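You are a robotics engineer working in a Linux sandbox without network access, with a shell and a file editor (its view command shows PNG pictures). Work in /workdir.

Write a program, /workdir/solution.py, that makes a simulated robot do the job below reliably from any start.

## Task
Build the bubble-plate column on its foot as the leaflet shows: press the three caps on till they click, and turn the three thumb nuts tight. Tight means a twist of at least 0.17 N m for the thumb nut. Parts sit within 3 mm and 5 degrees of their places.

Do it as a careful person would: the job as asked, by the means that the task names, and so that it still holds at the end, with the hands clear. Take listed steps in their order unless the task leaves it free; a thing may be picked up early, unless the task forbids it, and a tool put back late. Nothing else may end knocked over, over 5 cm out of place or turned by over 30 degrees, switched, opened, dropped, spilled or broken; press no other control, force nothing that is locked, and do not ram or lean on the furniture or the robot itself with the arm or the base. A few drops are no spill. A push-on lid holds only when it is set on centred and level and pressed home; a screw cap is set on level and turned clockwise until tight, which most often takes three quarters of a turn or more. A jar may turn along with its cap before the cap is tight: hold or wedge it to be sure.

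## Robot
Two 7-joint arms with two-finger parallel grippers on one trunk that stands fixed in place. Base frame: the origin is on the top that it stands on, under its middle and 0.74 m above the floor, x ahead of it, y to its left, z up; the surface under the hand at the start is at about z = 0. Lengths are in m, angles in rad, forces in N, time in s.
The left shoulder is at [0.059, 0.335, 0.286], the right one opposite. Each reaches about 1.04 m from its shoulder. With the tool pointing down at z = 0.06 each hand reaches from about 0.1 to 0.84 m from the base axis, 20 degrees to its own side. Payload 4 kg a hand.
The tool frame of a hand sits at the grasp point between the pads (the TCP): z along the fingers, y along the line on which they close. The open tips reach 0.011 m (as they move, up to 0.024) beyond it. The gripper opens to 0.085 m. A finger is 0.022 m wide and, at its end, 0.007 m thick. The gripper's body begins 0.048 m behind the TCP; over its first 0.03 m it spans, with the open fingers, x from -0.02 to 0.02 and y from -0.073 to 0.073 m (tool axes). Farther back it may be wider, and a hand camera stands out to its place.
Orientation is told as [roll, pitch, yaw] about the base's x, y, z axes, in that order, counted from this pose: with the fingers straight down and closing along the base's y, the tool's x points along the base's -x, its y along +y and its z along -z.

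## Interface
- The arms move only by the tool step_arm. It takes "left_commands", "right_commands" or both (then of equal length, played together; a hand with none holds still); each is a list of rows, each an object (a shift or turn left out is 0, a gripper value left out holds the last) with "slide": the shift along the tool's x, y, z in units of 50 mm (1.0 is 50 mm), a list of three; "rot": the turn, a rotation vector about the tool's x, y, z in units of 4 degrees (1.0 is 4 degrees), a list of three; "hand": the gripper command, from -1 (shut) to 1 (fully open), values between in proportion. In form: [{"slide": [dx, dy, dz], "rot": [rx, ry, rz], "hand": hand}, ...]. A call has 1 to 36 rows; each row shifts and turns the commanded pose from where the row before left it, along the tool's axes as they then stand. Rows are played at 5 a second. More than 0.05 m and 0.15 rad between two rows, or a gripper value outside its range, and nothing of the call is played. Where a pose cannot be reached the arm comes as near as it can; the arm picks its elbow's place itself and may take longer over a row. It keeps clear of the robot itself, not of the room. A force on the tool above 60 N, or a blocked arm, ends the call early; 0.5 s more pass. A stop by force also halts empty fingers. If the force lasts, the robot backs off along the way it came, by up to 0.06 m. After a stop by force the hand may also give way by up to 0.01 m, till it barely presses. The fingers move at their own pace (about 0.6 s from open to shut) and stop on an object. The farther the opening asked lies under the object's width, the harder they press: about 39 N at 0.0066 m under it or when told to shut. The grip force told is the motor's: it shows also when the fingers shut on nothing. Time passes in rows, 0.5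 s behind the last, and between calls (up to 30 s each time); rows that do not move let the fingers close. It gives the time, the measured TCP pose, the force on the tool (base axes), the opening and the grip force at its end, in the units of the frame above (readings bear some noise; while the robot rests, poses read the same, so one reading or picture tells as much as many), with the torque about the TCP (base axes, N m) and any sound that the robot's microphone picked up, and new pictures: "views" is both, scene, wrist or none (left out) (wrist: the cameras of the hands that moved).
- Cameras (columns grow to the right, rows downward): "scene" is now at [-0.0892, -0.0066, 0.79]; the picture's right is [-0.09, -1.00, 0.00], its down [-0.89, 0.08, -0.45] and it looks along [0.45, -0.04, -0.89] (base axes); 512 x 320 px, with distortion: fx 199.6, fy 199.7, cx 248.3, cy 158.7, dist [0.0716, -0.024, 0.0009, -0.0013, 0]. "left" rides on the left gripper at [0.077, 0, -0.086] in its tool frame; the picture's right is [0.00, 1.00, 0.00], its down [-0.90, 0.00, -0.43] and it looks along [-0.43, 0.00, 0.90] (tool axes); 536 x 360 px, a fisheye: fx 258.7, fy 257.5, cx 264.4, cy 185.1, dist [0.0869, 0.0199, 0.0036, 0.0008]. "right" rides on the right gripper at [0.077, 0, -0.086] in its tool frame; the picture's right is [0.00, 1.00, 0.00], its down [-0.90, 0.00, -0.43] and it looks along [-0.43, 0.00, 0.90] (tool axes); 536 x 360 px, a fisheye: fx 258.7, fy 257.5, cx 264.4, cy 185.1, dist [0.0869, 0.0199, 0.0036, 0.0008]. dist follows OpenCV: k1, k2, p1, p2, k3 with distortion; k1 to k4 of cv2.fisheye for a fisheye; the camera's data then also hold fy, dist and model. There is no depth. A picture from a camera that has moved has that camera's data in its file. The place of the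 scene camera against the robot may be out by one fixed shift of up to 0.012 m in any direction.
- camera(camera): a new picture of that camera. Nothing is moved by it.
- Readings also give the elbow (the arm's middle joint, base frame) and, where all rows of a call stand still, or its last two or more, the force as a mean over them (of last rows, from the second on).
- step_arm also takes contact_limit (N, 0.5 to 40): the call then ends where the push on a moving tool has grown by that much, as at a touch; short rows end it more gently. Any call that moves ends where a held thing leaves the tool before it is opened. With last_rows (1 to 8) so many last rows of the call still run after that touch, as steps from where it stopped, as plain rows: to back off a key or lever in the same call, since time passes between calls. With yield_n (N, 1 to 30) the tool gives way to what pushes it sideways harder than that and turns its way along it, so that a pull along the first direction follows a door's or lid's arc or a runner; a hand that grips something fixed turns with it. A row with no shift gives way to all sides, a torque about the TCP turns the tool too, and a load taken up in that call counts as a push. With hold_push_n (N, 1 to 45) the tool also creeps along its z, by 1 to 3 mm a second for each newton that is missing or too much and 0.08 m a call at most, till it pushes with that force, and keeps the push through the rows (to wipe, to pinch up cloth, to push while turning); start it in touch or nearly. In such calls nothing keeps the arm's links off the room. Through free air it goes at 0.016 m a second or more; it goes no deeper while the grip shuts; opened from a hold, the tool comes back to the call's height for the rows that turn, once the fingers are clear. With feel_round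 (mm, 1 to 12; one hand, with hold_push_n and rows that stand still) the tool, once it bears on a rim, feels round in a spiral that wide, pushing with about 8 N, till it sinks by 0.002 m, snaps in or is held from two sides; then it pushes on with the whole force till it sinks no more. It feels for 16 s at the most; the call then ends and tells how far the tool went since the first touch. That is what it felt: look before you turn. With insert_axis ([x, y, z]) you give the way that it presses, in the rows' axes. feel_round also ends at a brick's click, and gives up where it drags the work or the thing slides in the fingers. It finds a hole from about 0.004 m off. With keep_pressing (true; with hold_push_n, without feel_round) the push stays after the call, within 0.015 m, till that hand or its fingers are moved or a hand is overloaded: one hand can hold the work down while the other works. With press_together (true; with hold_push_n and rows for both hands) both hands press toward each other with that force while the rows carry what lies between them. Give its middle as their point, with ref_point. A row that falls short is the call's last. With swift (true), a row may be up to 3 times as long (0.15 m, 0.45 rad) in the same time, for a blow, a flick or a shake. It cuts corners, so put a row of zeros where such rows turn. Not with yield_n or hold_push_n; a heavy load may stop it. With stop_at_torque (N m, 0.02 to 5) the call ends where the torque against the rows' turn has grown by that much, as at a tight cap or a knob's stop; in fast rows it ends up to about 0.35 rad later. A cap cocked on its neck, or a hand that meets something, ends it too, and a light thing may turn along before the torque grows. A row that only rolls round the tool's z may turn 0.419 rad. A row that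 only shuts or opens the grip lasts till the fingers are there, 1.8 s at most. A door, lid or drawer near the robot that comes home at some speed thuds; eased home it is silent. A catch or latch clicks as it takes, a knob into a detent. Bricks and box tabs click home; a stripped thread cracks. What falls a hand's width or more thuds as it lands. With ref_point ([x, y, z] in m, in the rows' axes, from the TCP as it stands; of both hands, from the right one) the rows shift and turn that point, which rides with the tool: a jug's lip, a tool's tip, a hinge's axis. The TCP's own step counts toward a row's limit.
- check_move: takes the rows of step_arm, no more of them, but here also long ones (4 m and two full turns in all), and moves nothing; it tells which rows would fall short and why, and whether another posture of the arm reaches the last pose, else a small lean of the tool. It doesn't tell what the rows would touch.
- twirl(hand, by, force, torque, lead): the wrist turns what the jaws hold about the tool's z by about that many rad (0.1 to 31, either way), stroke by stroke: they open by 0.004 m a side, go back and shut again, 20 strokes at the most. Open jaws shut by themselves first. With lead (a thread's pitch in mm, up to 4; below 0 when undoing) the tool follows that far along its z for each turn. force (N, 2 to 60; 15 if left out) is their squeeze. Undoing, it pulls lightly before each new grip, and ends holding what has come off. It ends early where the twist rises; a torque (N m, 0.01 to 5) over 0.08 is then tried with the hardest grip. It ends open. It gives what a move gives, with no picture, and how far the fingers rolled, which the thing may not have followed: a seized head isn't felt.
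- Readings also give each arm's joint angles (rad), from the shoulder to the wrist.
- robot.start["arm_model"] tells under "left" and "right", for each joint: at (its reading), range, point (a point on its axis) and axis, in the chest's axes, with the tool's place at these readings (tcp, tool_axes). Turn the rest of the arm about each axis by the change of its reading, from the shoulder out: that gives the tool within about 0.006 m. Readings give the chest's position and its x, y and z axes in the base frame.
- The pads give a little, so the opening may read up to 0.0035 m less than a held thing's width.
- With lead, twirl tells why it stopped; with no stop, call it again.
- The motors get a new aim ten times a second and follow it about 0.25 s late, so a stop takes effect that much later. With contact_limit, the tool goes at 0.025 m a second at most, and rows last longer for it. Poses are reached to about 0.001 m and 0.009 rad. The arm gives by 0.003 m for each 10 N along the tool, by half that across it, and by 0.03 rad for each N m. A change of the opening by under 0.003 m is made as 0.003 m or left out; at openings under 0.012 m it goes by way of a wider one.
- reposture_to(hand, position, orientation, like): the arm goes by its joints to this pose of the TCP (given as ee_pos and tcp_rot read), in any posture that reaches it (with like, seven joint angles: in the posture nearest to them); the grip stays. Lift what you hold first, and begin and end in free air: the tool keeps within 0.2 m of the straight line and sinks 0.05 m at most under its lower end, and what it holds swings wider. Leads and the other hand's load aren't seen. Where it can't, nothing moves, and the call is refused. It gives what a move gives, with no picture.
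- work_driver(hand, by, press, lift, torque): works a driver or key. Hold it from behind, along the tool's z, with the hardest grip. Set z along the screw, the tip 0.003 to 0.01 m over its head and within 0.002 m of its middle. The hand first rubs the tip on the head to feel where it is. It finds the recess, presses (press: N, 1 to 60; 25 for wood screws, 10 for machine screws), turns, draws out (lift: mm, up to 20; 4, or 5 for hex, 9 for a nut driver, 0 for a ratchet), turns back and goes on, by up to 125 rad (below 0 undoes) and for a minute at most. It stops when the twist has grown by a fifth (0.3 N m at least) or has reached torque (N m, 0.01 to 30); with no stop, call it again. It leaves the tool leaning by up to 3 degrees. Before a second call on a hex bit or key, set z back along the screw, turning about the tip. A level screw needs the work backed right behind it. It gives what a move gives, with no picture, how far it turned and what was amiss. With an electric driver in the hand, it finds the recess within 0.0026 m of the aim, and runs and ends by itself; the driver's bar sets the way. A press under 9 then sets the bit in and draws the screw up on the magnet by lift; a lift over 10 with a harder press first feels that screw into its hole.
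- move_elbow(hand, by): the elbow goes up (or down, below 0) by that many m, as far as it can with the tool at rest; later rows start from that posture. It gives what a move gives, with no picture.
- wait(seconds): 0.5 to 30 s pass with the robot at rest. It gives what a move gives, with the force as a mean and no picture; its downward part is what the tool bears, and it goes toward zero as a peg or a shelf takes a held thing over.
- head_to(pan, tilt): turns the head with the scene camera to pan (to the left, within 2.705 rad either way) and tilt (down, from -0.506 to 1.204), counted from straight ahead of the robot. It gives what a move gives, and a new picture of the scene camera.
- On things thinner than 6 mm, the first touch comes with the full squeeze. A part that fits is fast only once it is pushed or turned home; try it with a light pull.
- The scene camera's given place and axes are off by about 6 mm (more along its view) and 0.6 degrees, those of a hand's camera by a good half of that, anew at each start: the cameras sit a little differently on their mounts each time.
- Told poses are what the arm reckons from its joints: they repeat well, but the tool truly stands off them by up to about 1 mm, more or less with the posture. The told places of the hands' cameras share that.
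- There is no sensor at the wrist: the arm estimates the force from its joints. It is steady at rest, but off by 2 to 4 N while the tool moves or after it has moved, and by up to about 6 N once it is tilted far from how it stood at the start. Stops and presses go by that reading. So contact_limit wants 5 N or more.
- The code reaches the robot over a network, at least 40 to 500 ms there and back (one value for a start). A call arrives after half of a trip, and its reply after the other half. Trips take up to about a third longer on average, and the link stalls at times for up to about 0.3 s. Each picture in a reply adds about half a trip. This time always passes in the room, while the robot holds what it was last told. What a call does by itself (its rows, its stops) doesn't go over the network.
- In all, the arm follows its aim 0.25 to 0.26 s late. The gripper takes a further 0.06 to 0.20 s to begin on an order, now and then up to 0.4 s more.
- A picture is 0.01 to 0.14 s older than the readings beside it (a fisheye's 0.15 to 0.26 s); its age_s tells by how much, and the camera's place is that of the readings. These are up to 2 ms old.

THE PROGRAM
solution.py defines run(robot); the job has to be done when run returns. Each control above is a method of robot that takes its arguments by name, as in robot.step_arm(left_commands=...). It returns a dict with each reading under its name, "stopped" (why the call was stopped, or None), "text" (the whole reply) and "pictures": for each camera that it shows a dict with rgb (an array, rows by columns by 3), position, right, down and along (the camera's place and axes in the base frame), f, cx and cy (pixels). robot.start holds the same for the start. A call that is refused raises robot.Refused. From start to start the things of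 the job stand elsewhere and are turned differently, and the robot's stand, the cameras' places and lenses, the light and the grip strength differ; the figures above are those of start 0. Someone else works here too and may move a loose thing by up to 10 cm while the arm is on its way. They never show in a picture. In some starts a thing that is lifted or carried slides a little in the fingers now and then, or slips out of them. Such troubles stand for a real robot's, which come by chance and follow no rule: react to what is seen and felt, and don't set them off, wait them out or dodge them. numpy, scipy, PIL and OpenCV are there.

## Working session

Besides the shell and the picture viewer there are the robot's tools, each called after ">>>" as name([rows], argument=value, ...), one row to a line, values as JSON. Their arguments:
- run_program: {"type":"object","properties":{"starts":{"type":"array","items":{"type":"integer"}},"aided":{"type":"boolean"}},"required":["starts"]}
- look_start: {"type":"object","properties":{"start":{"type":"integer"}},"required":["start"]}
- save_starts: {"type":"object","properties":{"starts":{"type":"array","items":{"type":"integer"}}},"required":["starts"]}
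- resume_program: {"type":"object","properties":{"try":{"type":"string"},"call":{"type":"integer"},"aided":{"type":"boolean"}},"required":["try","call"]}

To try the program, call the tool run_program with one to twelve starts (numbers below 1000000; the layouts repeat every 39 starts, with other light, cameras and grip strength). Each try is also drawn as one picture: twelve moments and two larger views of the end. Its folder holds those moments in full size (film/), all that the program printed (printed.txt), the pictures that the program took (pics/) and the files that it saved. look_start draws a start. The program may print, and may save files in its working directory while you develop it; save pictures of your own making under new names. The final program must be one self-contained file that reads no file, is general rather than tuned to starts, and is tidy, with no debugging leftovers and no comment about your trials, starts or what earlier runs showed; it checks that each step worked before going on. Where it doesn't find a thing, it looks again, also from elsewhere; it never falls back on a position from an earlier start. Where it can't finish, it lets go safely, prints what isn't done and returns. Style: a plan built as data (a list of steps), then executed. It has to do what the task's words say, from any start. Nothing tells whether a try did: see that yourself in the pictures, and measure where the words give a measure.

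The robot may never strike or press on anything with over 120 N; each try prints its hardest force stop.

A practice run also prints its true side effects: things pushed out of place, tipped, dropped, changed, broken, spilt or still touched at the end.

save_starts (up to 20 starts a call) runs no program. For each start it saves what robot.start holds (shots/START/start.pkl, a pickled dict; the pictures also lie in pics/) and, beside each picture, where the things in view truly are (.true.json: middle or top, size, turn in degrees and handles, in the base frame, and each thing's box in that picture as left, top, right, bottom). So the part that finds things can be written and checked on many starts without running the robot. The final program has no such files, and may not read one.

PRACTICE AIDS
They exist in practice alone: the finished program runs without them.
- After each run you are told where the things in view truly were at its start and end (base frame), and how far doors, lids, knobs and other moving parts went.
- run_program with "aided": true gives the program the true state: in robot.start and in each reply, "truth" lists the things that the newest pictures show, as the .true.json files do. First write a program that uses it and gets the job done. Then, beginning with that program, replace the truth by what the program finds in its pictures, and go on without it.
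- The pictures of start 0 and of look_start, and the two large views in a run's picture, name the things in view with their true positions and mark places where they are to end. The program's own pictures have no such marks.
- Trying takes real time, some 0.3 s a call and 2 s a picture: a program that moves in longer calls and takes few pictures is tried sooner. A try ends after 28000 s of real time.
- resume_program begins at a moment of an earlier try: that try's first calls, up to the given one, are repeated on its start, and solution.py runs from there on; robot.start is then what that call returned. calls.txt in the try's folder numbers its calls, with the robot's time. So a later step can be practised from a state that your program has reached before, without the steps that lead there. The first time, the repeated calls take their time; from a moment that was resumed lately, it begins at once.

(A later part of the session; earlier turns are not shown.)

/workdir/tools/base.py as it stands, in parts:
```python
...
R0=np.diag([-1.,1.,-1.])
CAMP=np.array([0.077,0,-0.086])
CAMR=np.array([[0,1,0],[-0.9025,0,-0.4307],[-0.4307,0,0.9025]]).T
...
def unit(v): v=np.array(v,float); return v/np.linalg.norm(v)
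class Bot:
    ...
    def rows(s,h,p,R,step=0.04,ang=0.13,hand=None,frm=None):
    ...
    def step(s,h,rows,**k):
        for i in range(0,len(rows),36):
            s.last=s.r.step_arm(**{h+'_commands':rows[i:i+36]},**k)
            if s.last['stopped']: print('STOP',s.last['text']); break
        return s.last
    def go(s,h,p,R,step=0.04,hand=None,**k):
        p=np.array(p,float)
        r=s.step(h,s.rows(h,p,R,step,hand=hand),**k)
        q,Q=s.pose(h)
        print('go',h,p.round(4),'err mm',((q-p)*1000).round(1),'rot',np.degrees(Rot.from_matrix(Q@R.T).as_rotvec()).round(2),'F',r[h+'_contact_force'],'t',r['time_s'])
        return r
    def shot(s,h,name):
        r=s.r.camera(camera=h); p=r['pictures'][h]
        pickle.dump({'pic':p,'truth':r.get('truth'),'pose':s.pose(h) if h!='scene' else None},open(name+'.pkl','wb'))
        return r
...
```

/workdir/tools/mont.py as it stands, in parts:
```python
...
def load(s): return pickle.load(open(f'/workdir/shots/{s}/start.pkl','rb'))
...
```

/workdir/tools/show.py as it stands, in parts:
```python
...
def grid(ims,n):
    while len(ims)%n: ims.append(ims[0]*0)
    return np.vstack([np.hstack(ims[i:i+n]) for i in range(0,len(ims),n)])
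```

```bash
cd /workdir; cat > tools/mfit.py <<'E'
import numpy as np, cv2, pickle
from scipy.spatial.transform import Rotation as Rot
from scipy.optimize import least_squares
from scipy.ndimage import gaussian_filter1d
from base import *
np.set_printoptions(precision=4,suppress=True,linewidth=200)
class View:
    def __init__(s,f,mode='cam'):
        d=pickle.load(open(f,'rb')) if isinstance(f,str) else f
        p=s.pic=d['pic']; s.img=p['rgb'].astype(np.float32); s.d=d
        C=np.array([p['right'],p['down'],p['along']]).T
        s.R=Rot.from_matrix(C).as_matrix(); s.p=np.array(p['position'],float)
        if mode=='tool':
            t,R=d['pose']; s.R=R@Rot.from_matrix(CAMR).as_matrix(); s.p=t+R@CAMP
    def pose(s,fix): return s.p+s.R@fix[:3], s.R@Rot.from_rotvec(fix[3:6]).as_matrix()
    def proj(s,P,fix=np.zeros(6)):
        p,R=s.pose(fix); q=(P-p)@R; r=np.hypot(q[:,0],q[:,1])+1e-12; th=np.arctan2(r,q[:,2]); k=s.pic['dist']; t2=th*th
        d=th*(1+t2*(k[0]+t2*(k[1]+t2*(k[2]+t2*k[3]))))/r
        sc=1+(fix[6] if len(fix)>6 else 0)
        return np.c_[sc*s.pic['f']*d*q[:,0]+s.pic['cx'],sc*s.pic['fy']*d*q[:,1]+s.pic['cy']]+(fix[7:9] if len(fix)>7 else 0)
def circ(c,r,n=60):
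    a=np.arange(n)*2*np.pi/n
    return np.array(c)+r*np.c_[np.cos(a),np.sin(a),0*a], np.c_[-np.sin(a),np.cos(a),0*a]
def line(a,b,n=20):
    a,b=np.array(a,float),np.array(b,float); t=(np.arange(n)+.5)/n
    return a+t[:,None]*(b-a), np.tile(unit(b-a),(n,1))
def sil(c,r,z0,z1,eye,n=10):
    d=np.array(eye[:2])-c[:2]; L=np.linalg.norm(d); a=np.arctan2(d[1],d[0]); b=np.arccos(min(1,r/L))
    o=[line([c[0]+r*np.cos(a+s*b),c[1]+r*np.sin(a+s*b),z0],[c[0]+r*np.cos(a+s*b),c[1]+r*np.sin(a+s*b),z1],n) for s in (1,-1)]
    return cat(o)
def cat(o): return np.vstack([a for a,b in o]),np.vstack([b for a,b in o])
def hidden(P,eye,tubes):
    H=np.zeros(len(P),bool); d=eye-P; d/=np.linalg.norm(d,axis=1)[:,None]
    t=np.arange(0.0012,0.16,0.0008); Q=P[:,None]+d[:,None]*t[None,:,None]
    for x,y,r0,r1,z0,z1 in tubes:
        r=np.hypot(Q[...,0]-x,Q[...,1]-y)
        H|=((r>r0+2e-4*(r0>0))&(r<r1-2e-4)&(Q[...,2]>z0)&(Q[...,2]<z1)).any(1)
    return H
def search(img,uv,nrm,w):
    s=np.arange(-w-2,w+2.01,0.25); tg=np.c_[-nrm[:,1],nrm[:,0]]
    pr=0
    for o in (-0.8,0,0.8):
        q=(uv[:,None]+nrm[:,None]*s[None,:,None]+o*tg[:,None]).astype(np.float32)
        pr=pr+cv2.remap(img,q[...,0],q[...,1],cv2.INTER_CUBIC)/3
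    g=np.linalg.norm(gaussian_filter1d(pr,2.4,axis=1,order=1),axis=2)*4
    pk=(g[:,1:-1]>g[:,:-2])&(g[:,1:-1]>=g[:,2:])&(np.abs(s[1:-1])<=w)
    sc=pk*g[:,1:-1]*np.exp(-0.5*(s[1:-1]/w)**2); i=sc.argmax(1)+1; k=np.arange(len(uv))
    a,b,c=g[k,i-1],g[k,i],g[k,i+1]
    off=s[i]+0.25*0.5*(a-c)/np.minimum(a-2*b+c,-1e-6)
    return off,np.where(sc.max(1)>0,b,0)
def fingers(uv):
    return (uv[:,1]>205)&((np.abs(uv[:,0]-264)>72))|(uv[:,1]>330)|(uv[:,0]<5)|(uv[:,0]>530)|(uv[:,1]<5)
def fit(views,model,P0,free,ws=(8,5,3,2,1.5),gmin=3,draw=None,prior={}):
    P={k:np.array(v,float) for k,v in P0.items()}
    def pack(): return np.concatenate([np.ravel(P[k]) for k in free])
    def unpack(x):
        Q=dict(P); i=0
        for k in free:
            n=P[k].size; Q[k]=x[i:i+n].reshape(P[k].shape); i+=n
        return Q
    for w in ws:
        obs=[]
        for vi,v in enumerate(views):
            e=v.pose(P['fix'])[0]; (X,T),tubes=model(P,e,vi)
            uv=v.proj(X,P['fix']); t=v.proj(X+T*1e-4,P['fix'])-uv; t/=np.linalg.norm(t,axis=1)[:,None]; n=np.c_[t[:,1],-t[:,0]]
            off,g=search(v.img,uv,n,w); ok=~hidden(X,e,tubes)&(g>gmin)&~fingers(uv)
            obs.append((ok,uv[ok]+n[ok]*off[ok,None],n[ok],e))
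        def res(x,pri=True):
            Q=unpack(x); r=[]
            for vi,(v,(ok,m,n,e)) in enumerate(zip(views,obs)):
                X=model(Q,e,vi)[0][0][ok]; r.append(((v.proj(X,Q['fix'])-m)*n).sum(1))
            if pri:
                for k,sg in prior.items(): r.append(np.ravel((Q[k]-np.array(P0[k]))/sg))
            return np.concatenate(r)
        s=least_squares(res,pack(),loss='cauchy',f_scale=max(0.25,w/6),x_scale=1e-3,max_nfev=15)
        P=unpack(s.x)
    r=res(s.x,False); print('n',len(r),'mad',np.median(np.abs(r)).round(3))
    for k in free: print('  ',k,np.round(P[k]*1000,2))
    if draw:
        ims=[]
        for vi,(v,(ok,m,n,e)) in enumerate(zip(views,obs)):
            uv=v.proj(model(P,e,vi)[0][0][ok],P['fix']); c=((uv.min(0)+uv.max(0))/2); z=600/(np.ptp(uv,axis=0).max()+16)
            M=np.array([[z,0,300-z*c[0]],[0,z,300-z*c[1]]]); im=cv2.warpAffine(v.pic['rgb'][:,:,::-1],M,(600,600),flags=cv2.INTER_CUBIC)
            for a,b,nn in zip(uv,m,n):
                q=(a*z+M[:,2]); cv2.circle(im,(int(q[0]*16),int(q[1]*16)),20,(0,255,0) if abs((a-b)@nn)<0.5 else (255,0,255),-1,cv2.LINE_AA,4)
            ims.append(im[::-1,::-1])
        from show import grid
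        cv2.imwrite(draw,grid(ims,3))
    return P
E
cat > tools/m_foot.py <<'E'
from mfit import *
def foot(P,e,vi):
    c=P['c']; o=[]; a=P['yaw']; 
    C=lambda z:[c[0],c[1],z]
    o.append(circ(C(P['zr']),P['ro'],120)); o.append(circ(C(P['zr']),P['ri'],80))
    tubes=[(c[0],c[1],P['ri'],P['ro'],P['zr']-0.008,P['zr']),(c[0],c[1],P['ri'],P['ri']+0.005,0.008,P['zr'])]
    k=[np.array(C(P['zb']))+P['hb']*2**.5*np.array([np.cos(a+np.pi/4+i*np.pi/2),np.sin(a+np.pi/4+i*np.pi/2),0]) for i in range(4)]
    for i in range(4): o.append(line(k[i],k[(i+1)%4],30))
    for i in range(3):
        q=c+P['rods'][i]
        o.append(sil(q,P['rr'],P['zr']+0.004,0.125,e,20)); o.append(sil(q,P['rt'],0.129,0.14,e,6)); tubes.append((q[0],q[1],0,0.003,P['zr'],0.143))
        o.append(circ([q[0],q[1],P['zt']],P['rtop'],12))
    return cat(o),tubes
P0=dict(fix=np.zeros(6),c=[0.35,0],yaw=0,zr=0.048,ro=0.06,ri=0.032,zb=0.008,hb=0.07,rr=0.003,rt=0.003,zt=0.143,rtop=0.0025,rods=[[0.053*np.cos(a),0.053*np.sin(a)] for a in np.arange(3)*2*np.pi/3])
if __name__=='__main__':
  for mode in ('cam','tool'):
    V=[View(f'/workdir/runs/005_start25/foot{i}.pkl',mode) for i in range(6)]
    P=fit(V,foot,P0,['fix','c','yaw','zr','ro','ri','hb','rr','rt','rods','zt'],draw='/workdir/v/a.png',prior={'fix':0.01})
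E
cd tools; time python3 m_foot.py
```

```text
n 1517 mad 0.397
   fix [ -2.63  -1.27  -3.86 -10.24  18.77  21.03]
   c [340.7   -0.12]
   yaw -16.89
   zr 48.29
   ro 61.97
   ri 32.96
   hb 69.16
   rr -896306.97
   rt 1077373.56
   rods [[ 58.13  -1.8 ]
 [-21.78  46.85]
 [-24.32 -45.14]]
   zt 149.37
n 1656 mad 0.229
   fix [ 1.44  0.81  0.75 -2.49  5.61  7.71]
   c [340.11   0.11]
   yaw -9.46
   zr 48.62
   ro 61.44
   ri 33.2
   hb 68.12
   rr 70.02
   rt 416.49
   rods [[ 56.32   1.16]
 [-19.42  47.2 ]
 [-23.11 -42.77]]
   zt 149.32/workdir/tools/mfit.py:28: RuntimeWarning: invalid value encountered in arccos
  d=np.array(eye[:2])-c[:2]; L=np.linalg.norm(d); a=np.arctan2(d[1],d[0]); b=np.arccos(min(1,r/L))

real	0m10.868s
user	0m19.601s
sys	0m0.172s
```

View /workdir/v/a.png

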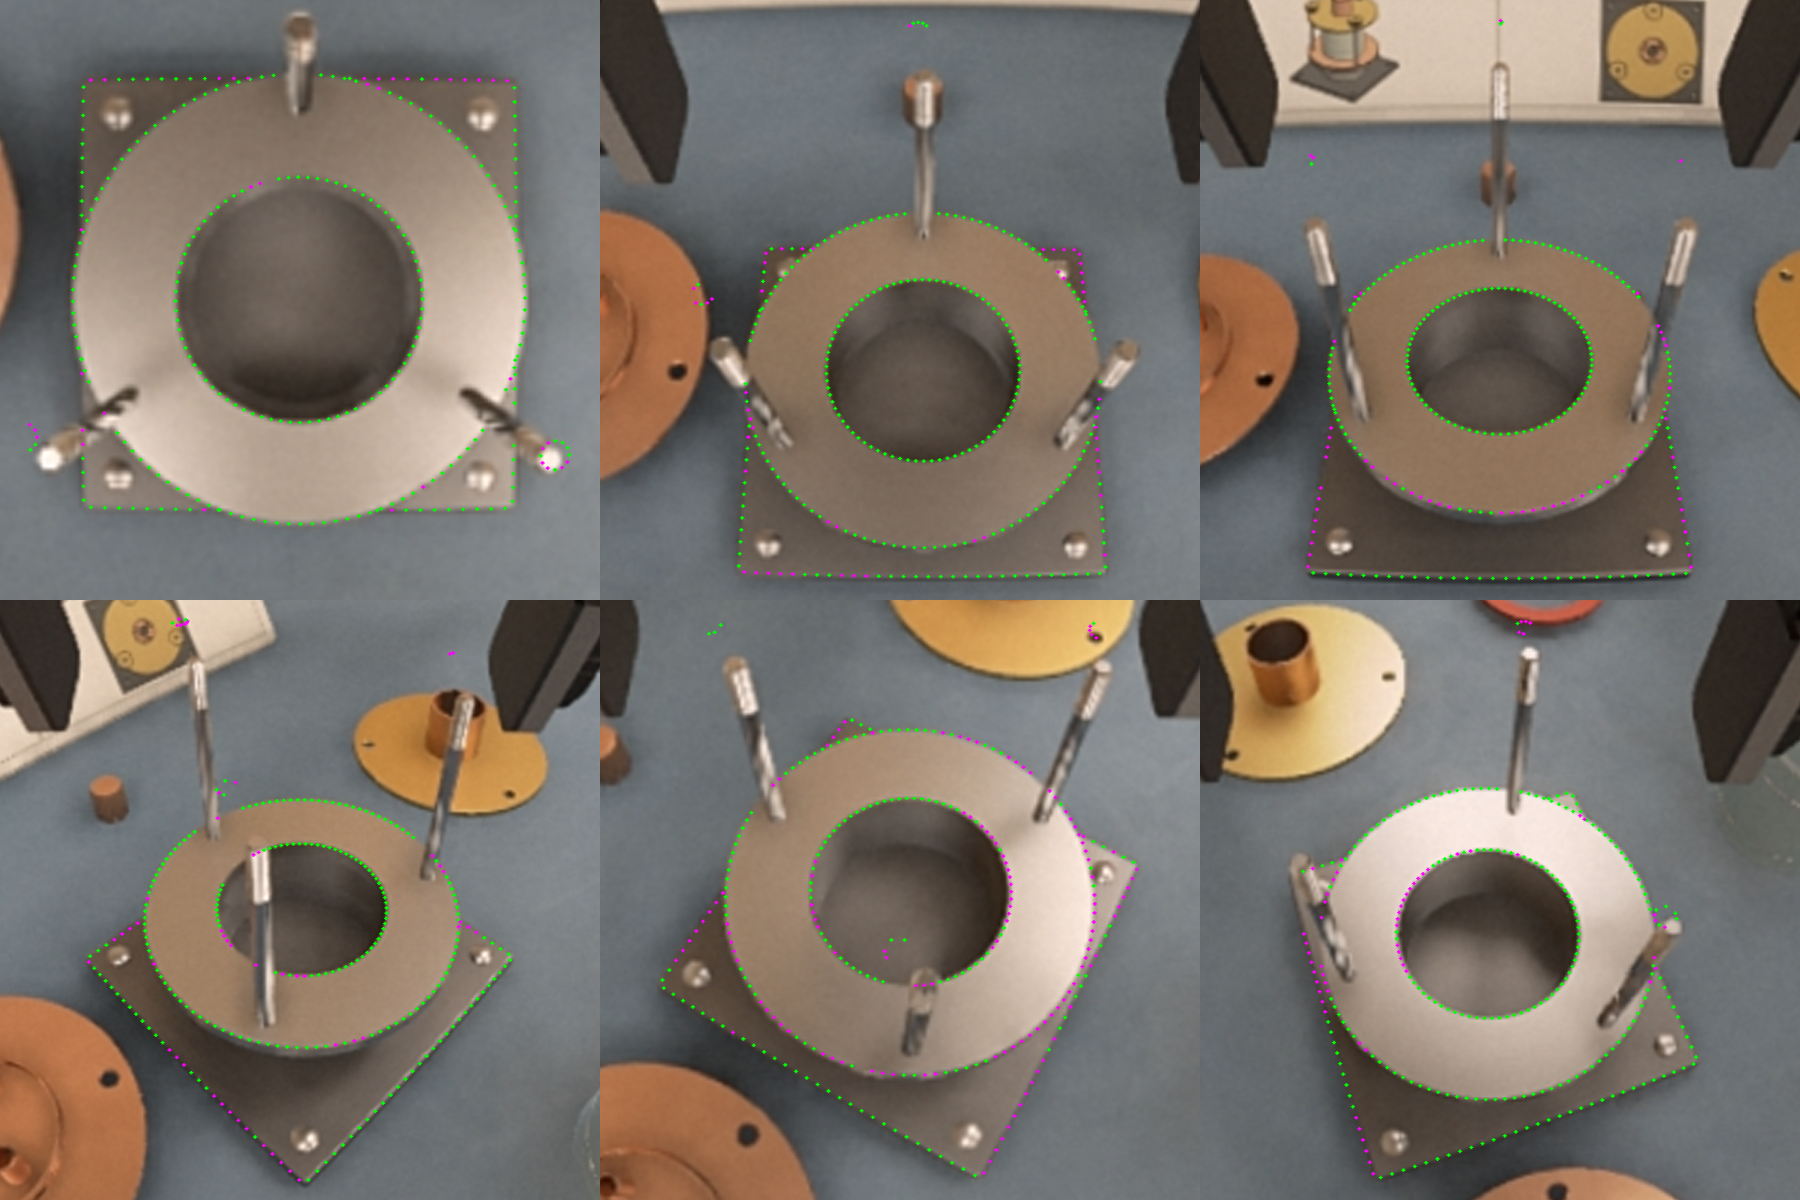

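```bash
cd /workdir/tools; export OMP_NUM_THREADS=1 OPENBLAS_NUM_THREADS=1; cat > m_foot.py <<'E'
from mfit import *
def foot(P,e,vi):
    c=P['c']; o=[]; a=P['yaw']; 
    C=lambda z:[c[0],c[1],z]
    o.append(circ(C(P['zr']),P['ro'],120)); o.append(circ(C(P['zr']),P['ri'],80))
    tubes=[(c[0],c[1],P['ri'],P['ro'],P['zr']-0.008,P['zr']),(c[0],c[1],P['ri'],P['ri']+0.005,0.008,P['zr'])]
    k=[np.array(C(P['zb']))+P['hb']*2**.5*np.array([np.cos(a+np.pi/4+i*np.pi/2),np.sin(a+np.pi/4+i*np.pi/2),0]) for i in range(4)]
    for i in range(4): o.append(line(k[i],k[(i+1)%4],30))
    for i in range(3):
        q=c+P['rods'][i]
        o.append(sil(q,P['rr'],P['zr']+0.004,0.115,e,20)); o.append(sil(q,P['rt'],0.122,0.132,e,8)); tubes.append((q[0],q[1],0,0.003,P['zr'],P['zt']-0.0005))
        o.append(circ([q[0],q[1],P['zt']],P['rtop'],12))
    return cat(o),tubes
P0=dict(fix=np.zeros(6),c=[0.34,0],yaw=0,zr=0.048,ro=0.062,ri=0.033,zb=0.008,hb=0.069,rr=0.003,rt=0.003,zt=0.136,rtop=0.0025,rods=[[0.053*np.cos(a),0.053*np.sin(a)] for a in np.arange(3)*2*np.pi/3])
if __name__=='__main__':
  for mode in ('tool','cam'):
    V=[View(f'/workdir/runs/005_start25/foot{i}.pkl',mode) for i in range(6)]
    P=fit(V,foot,P0,['fix','c','yaw','zr','ro','ri','hb'],prior={'fix':0.01})
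    P=fit(V,foot,P,['fix','c','yaw','zr','ro','ri','hb','zb','rr','rt','rods','zt'],ws=(3,2,1.5,1.5),draw='/workdir/v/a.png',prior={'fix':0.01,'rr':0.0003,'rt':0.0003})
E
time python3 m_foot.py
```

```text
n 2742 mad 0.295
   fix [ 1.07  2.05 -0.32  1.91  7.68  0.43]
   c [340.04   0.1 ]
   yaw -1.51
   zr 48.71
   ro 61.65
   ri 33.3
   hb 68.49
n 2045 mad 0.244
   fix [ 1.69  0.93 -0.83 -1.97  4.89  6.53]
   c [340.03   0.13]
   yaw -8.66
   zr 48.41
   ro 61.86
   ri 33.42
   hb 68.59
   zb 7.44
   rr 2.98
   rt 2.78
   rods [[ 53.39  -0.05]
 [-26.21  46.17]
 [-27.11 -45.73]]
   zt 135.16
n 2741 mad 0.359
   fix [ 1.53  1.82 -0.08  0.56  5.52  1.53]
   c [340.26  -0.51]
   yaw -2.74
   zr 48.27
   ro 61.61
   ri 33.29
   hb 68.49
n 2004 mad 0.283
   fix [ 2.68  1.1   4.02 -1.68  0.21 13.26]
   c [340.49  -0.42]
   yaw -16.99
   zr 48.51
   ro 60.58
   ri 32.76
   hb 67.26
   zb 8.3
   rr 149.69
   rt 2.69
   rods [[ 51.89  -0.38]
 [-25.68  45.16]
 [-27.03 -44.87]]
   zt 134.01/workdir/tools/mfit.py:28: RuntimeWarning: invalid value encountered in arccos
  d=np.array(eye[:2])-c[:2]; L=np.linalg.norm(d); a=np.arctan2(d[1],d[0]); b=np.arccos(min(1,r/L))

real	0m12.692s
user	0m12.571s
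sys	0m0.136s
```

View /workdir/v/a.png

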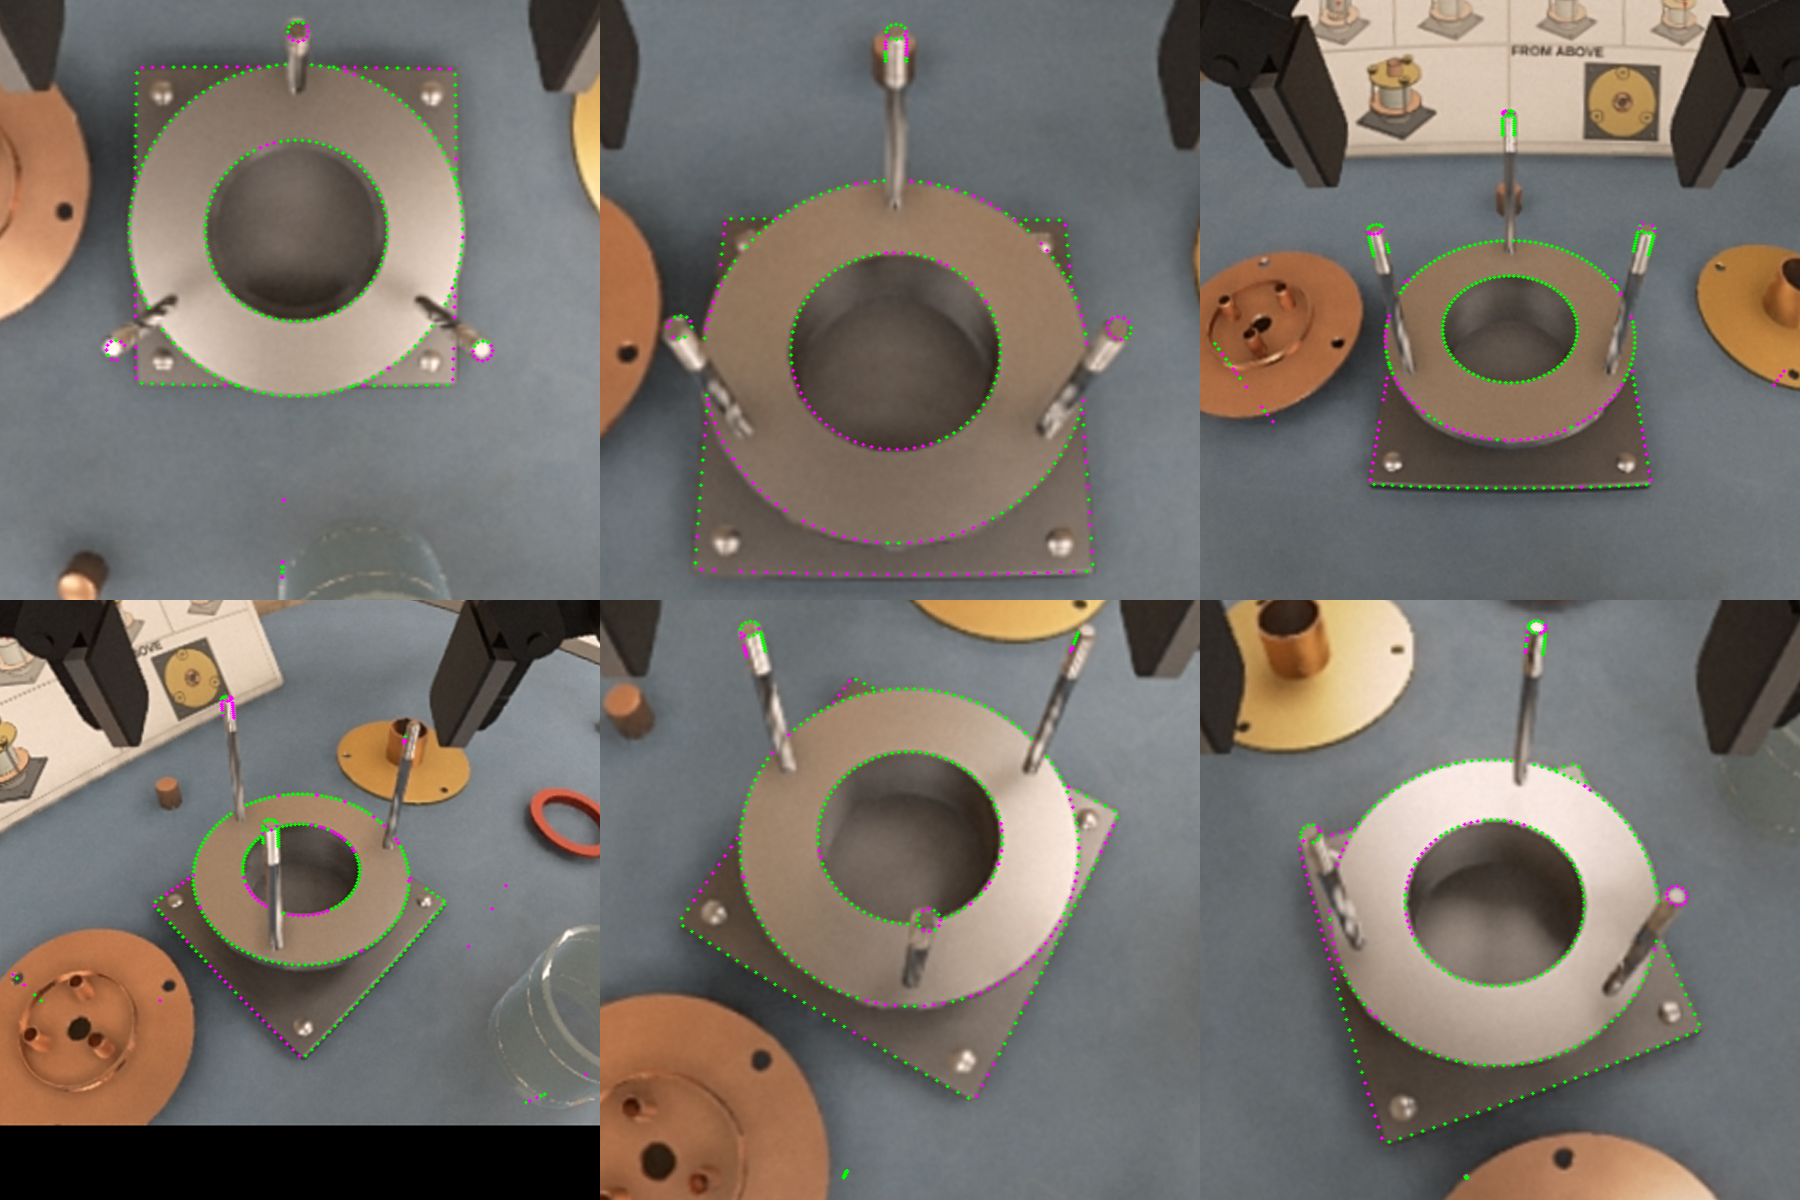

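```bash
cd /workdir; python3 - <<'E'
s=open('tools/base.py').read()
s=s.replace("'pose':s.pose(h) if h!='scene' else None}","'pose':s.pose(h) if h!='scene' else None,'last':{k:v for k,v in s.last.items() if k!='pictures'},'reply':{k:v for k,v in r.items() if k!='pictures'}}")
open('tools/base.py','w').write(s)
E
cat > /tmp/body.py <<'E'
def Rz(a): return Rot.from_euler('z',a,degrees=True).as_matrix()
def run(robot):
    b=Bot(robot)
    def show(n,r): print('==',n,{k:v for k,v in r.items() if k not in('pictures','truth','text')},'\nTEXT',r['text'][:1500])
    b.go('right',[0.35,-0.45,0.3],R0)
    show('cam',robot.camera(camera='left'))
    show('chk',robot.check_move(left_commands=b.rows('left',np.array([0.153,0.36,0.03]),R0,step=0.15,ang=1)))
    show('chk',robot.check_move(left_commands=b.rows('left',np.array([0.3,0.1,0.2]),Rz(-120)@R0,step=0.5,ang=0.5)))
    show('chk',robot.check_move(left_commands=b.rows('left',np.array([0.3,0.1,0.2]),Rz(20)@R0,step=0.5,ang=0.5)))
    show('chk',robot.check_move(left_commands=b.rows('left',np.array([0.1,0.0,0.1]),Rz(20)@R0,step=0.1,ang=0.5)))
    show('chk',robot.check_move(left_commands=b.rows('left',np.array([0.35,-0.42,0.3]),Rz(20)@R0,step=0.1,ang=0.5)))
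    b.go('left',[0.34,0,0.22],R0)
    for d in ([0,0,0],[0,0,0],[0.0002,0,0],[0.0002,0,0],[0.0002,0,0],[0.0005,0,0],[0.0005,0,0],[-0.0005,0,0],[-0.0005,0,0],[-0.001,0,0],[0,0.0005,0],[0,0.0005,0],[0,0.0005,0],[0,-0.001,0],[0,0,0.001],[0,0,0.001],[0,0,0.005]):
        r=b.step('left',[{'slide':(np.array(d)/0.05).tolist()}]); print(d,r['left_ee_pos'],r['left_tcp_rot'],r['left_contact_force'],r['left_joint angles'],r['time_s'])
    for i in range(5): b.go('left',[0.36,0.02,0.2],R0)
    show('step',b.last)
    show('wait',robot.wait(seconds=0.5))
    c=np.array([0.34,0,0])
    for h in ('left','right'):
        k=0
        for yaw in ((0,45,90,135,180,225,270) if h=='left' else (90,135,180,225,270,315,360)):
            for z,off,tilt in ((0.19,0,0),(0.25,0.03,0),(0.2,0.04,20)):
                R=Rz(yaw)@Rot.from_euler('y',tilt,degrees=True).as_matrix()@R0
                b.go(h,c+[0,0,z]+Rz(yaw)@[off-(0.03 if tilt==0 else 0),0,0],R); print(b.last[h+'_joint angles'])
                b.shot(h,f'{h}{k}'); k+=1
        if h=='left':
            b.go(h,[0.35,0.45,0.3],Rz(200)@R0); b.go('right',[0.34,0,0.28],Rz(90)@R0)
E
cat tools/base.py /tmp/body.py > solution.py
```

```text
(no output)
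```

>>> run_program(starts=[25])

```text
start 25: the program ran to its end; ended at 89 s after 117 calls; force stops 0; side effects: none; picture: runs/006_start25/film.png
truly, at the start (base frame, m): bubble plate middle [0.359, 0.15, 0.027], turned -73.0 degrees; overflow pipe middle [0.244, 0.279, 0.024], turned 130.0 degrees; sight glass middle [0.169, -0.031, 0.035], turned -169.0 degrees; red gasket middle [0.226, -0.218, 0.005], turned -104.0 degrees; brass flange middle [0.384, -0.187, 0.018], turned 74.0 degrees; bubble cap middle [0.27, 0.334, 0.011], turned -28.0 degrees; bubble cap middle [0.175, 0.098, 0.011], turned -64.0 degrees; bubble cap middle [0.49, 0.0, 0.011], turned -110.0 degrees; thumb nut middle [0.241, -0.428, 0.008], turned -14.0 degrees; thumb nut middle [0.372, -0.3, 0.008], turned -169.0 degrees; thumb nut middle [0.401, -0.402, 0.008], turned -123.0 degrees; leaflet middle [0.663, 0.0, 0.133], turned -90.0 degrees; plate rest middle [0.359, 0.15, 0.009], turned -88.0 degrees; peg block middle [0.38, 0.32, 0.015], turned -90.0 degrees
truly, at the end (base frame, m): bubble plate middle [0.359, 0.15, 0.027], turned -73.0 degrees; overflow pipe middle [0.244, 0.279, 0.024], turned 130.0 degrees; sight glass middle [0.169, -0.031, 0.035], turned -169.0 degrees; red gasket middle [0.226, -0.218, 0.005], turned -104.0 degrees; brass flange middle [0.384, -0.187, 0.018], turned 74.0 degrees; bubble cap middle [0.27, 0.334, 0.011], turned -28.0 degrees; bubble cap middle [0.175, 0.098, 0.011], turned -64.0 degrees; bubble cap middle [0.49, 0.0, 0.011], turned -110.0 degrees; thumb nut middle [0.241, -0.428, 0.008], turned -14.0 degrees; thumb nut middle [0.372, -0.3, 0.008], turned -169.0 degrees; thumb nut middle [0.401, -0.402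, 0.008], turned -123.0 degrees; plate rest middle [0.359, 0.15, 0.009], turned -88.0 degrees; leaflet middle [0.663, 0.0, 0.133], turned -90.0 degrees; peg block middle [0.38, 0.32, 0.015], turned -90.0 degrees
43, 0.464, 0.997, 1.651, -0.401, 1.246, -1.244]
go right [0.3117 0.0283 0.2   ] err mm [0.8 0.4 0.5] rot [ 0.05  0.36 -0.15] F [0.9, -1.9, -0.3] t 66.2
[1.812, 0.675, 1.054, 1.646, -0.253, 1.164, -1.543]
go right [ 0.37 -0.    0.19] err mm [-0.9 -0.5 -0.2] rot [ 0.    0.17 -0.21] F [-0.9, -0.9, 0.3] t 68.2
[1.278, 0.513, 0.693, 1.686, -0.365, 1.079, -0.473]
go right [0.34 0.   0.25] err mm [-0.2  0.2  0.1] rot [ 0.11 -0.23  0.09] F [1.0, -0.8, -1.3] t 69.6
[1.372, 0.393, 0.719, 1.644, -0.272, 1.204, -0.592]
go right [0.3 0.  0.2] err mm [ 0.1 -0.4 -0.2] rot [-0.16  0.12  0.15] F [-0.5, -1.3, 0.2] t 71.1
[1.85, 0.346, 0.867, 2.007, 0.056, 0.728, -1.072]
go right [0.3612 0.0212 0.19  ] err mm [-0.2  0.2  0.4] rot [ 0.12 -0.04  0.18] F [-1.6, -1.7, -0.6] t 73.1
[1.143, 0.489, 0.422, 1.646, -0.225, 1.052, 0.136]
go right [0.34 0.   0.25] err mm [0.  0.  0.2] rot [-0.08 -0.08 -0.5 ] F [1.4, -0.6, 0.8] t 74.3
[1.204, 0.361, 0.473, 1.637, -0.173, 1.185, 0.084]
go right [ 0.3117 -0.0283  0.2   ] err mm [-0.5 -0.2 -0.4] rot [-0.01  0.24  0.36] F [0.0, -0.8, 0.5] t 75.7
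[1.351, 0.134, 0.508, 2.192, -0.099, 0.487, 0.014]
go right [0.34 0.03 0.19] err mm [ 1.6  0.5 -0.2] rot [-0.17 -0.17  0.1 ] F [-0.2, -1.7, 0.1] t 77.7
[1.07, 0.466, 0.237, 1.656, -0.119, 1.033, 0.775]
go right [0.34 0.   0.25] err mm [-1.3 -1.   0. ] rot [ 0.17 -0.23 -0.41] F [-0.6, 1.1, -1.5] t 78.9
[1.042, 0.34, 0.243, 1.639, -0.087, 1.168, 0.784]
go right [ 0.34 -0.04  0.2 ] err mm [0.5 0.3 0.6] rot [-0.   -0.11  0.18] F [-1.7, -0.1, -0.4] t 80.2
[0.646, 0.23, 0.082, 2.047, -0.478, 0.73, 1.346]
go right [0.3188 0.0212 0.19  ] err mm [-0.2  0.2  0.3] rot [-0.    0.24  0.02] F [0.4, -1.4, -0.6] t 82.3
[0.92, 0.422, -0.016, 1.719, 0.003, 1.002, 1.421]
go right [0.34 0.   0.25] err mm [ 0.2 -0.2 -0.5] rot [ 0.12  0.28 -0.21] F [0.0, -1.1, -1.5] t 83.3
[0.848, 0.349, -0.016, 1.621, 0.0, 1.173, 1.491]
go right [ 0.3683 -0.0283  0.2   ] err mm [0.2 1.2 0.3] rot [-0.29 -0.29  0.31] F [0.7, 0.1, -0.4] t 84.6
[0.504, 0.452, -0.049, 1.7, -0.351, 1.1, 1.991]
go right [0.31 0.   0.19] err mm [-0.  -0.4  0.4] rot [ 0.29  0.11 -0.  ] F [0.9, -1.2, 0.1] t 86.6
[0.787, 0.382, -0.175, 1.794, 0.072, 0.969, 2.152]
go right [0.34 0.   0.25] err mm [-0.1 -1.  -0.3] rot [-0.11  0.   -0.11] F [-0.7, -0.9, -0.2] t 87.7
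[0.766, 0.353, -0.134, 1.621, 0.052, 1.173, 2.227]
go right [ 0.38 -0.    0.2 ] err mm [ 0.4  0.4 -0.7] rot [ 0.   -0.    0.11] F [-0.5, -0.1, -0.9] t 89.0
[0.56, 0.658, -0.171, 1.349, -0.122, 1.41, 2.47]
```

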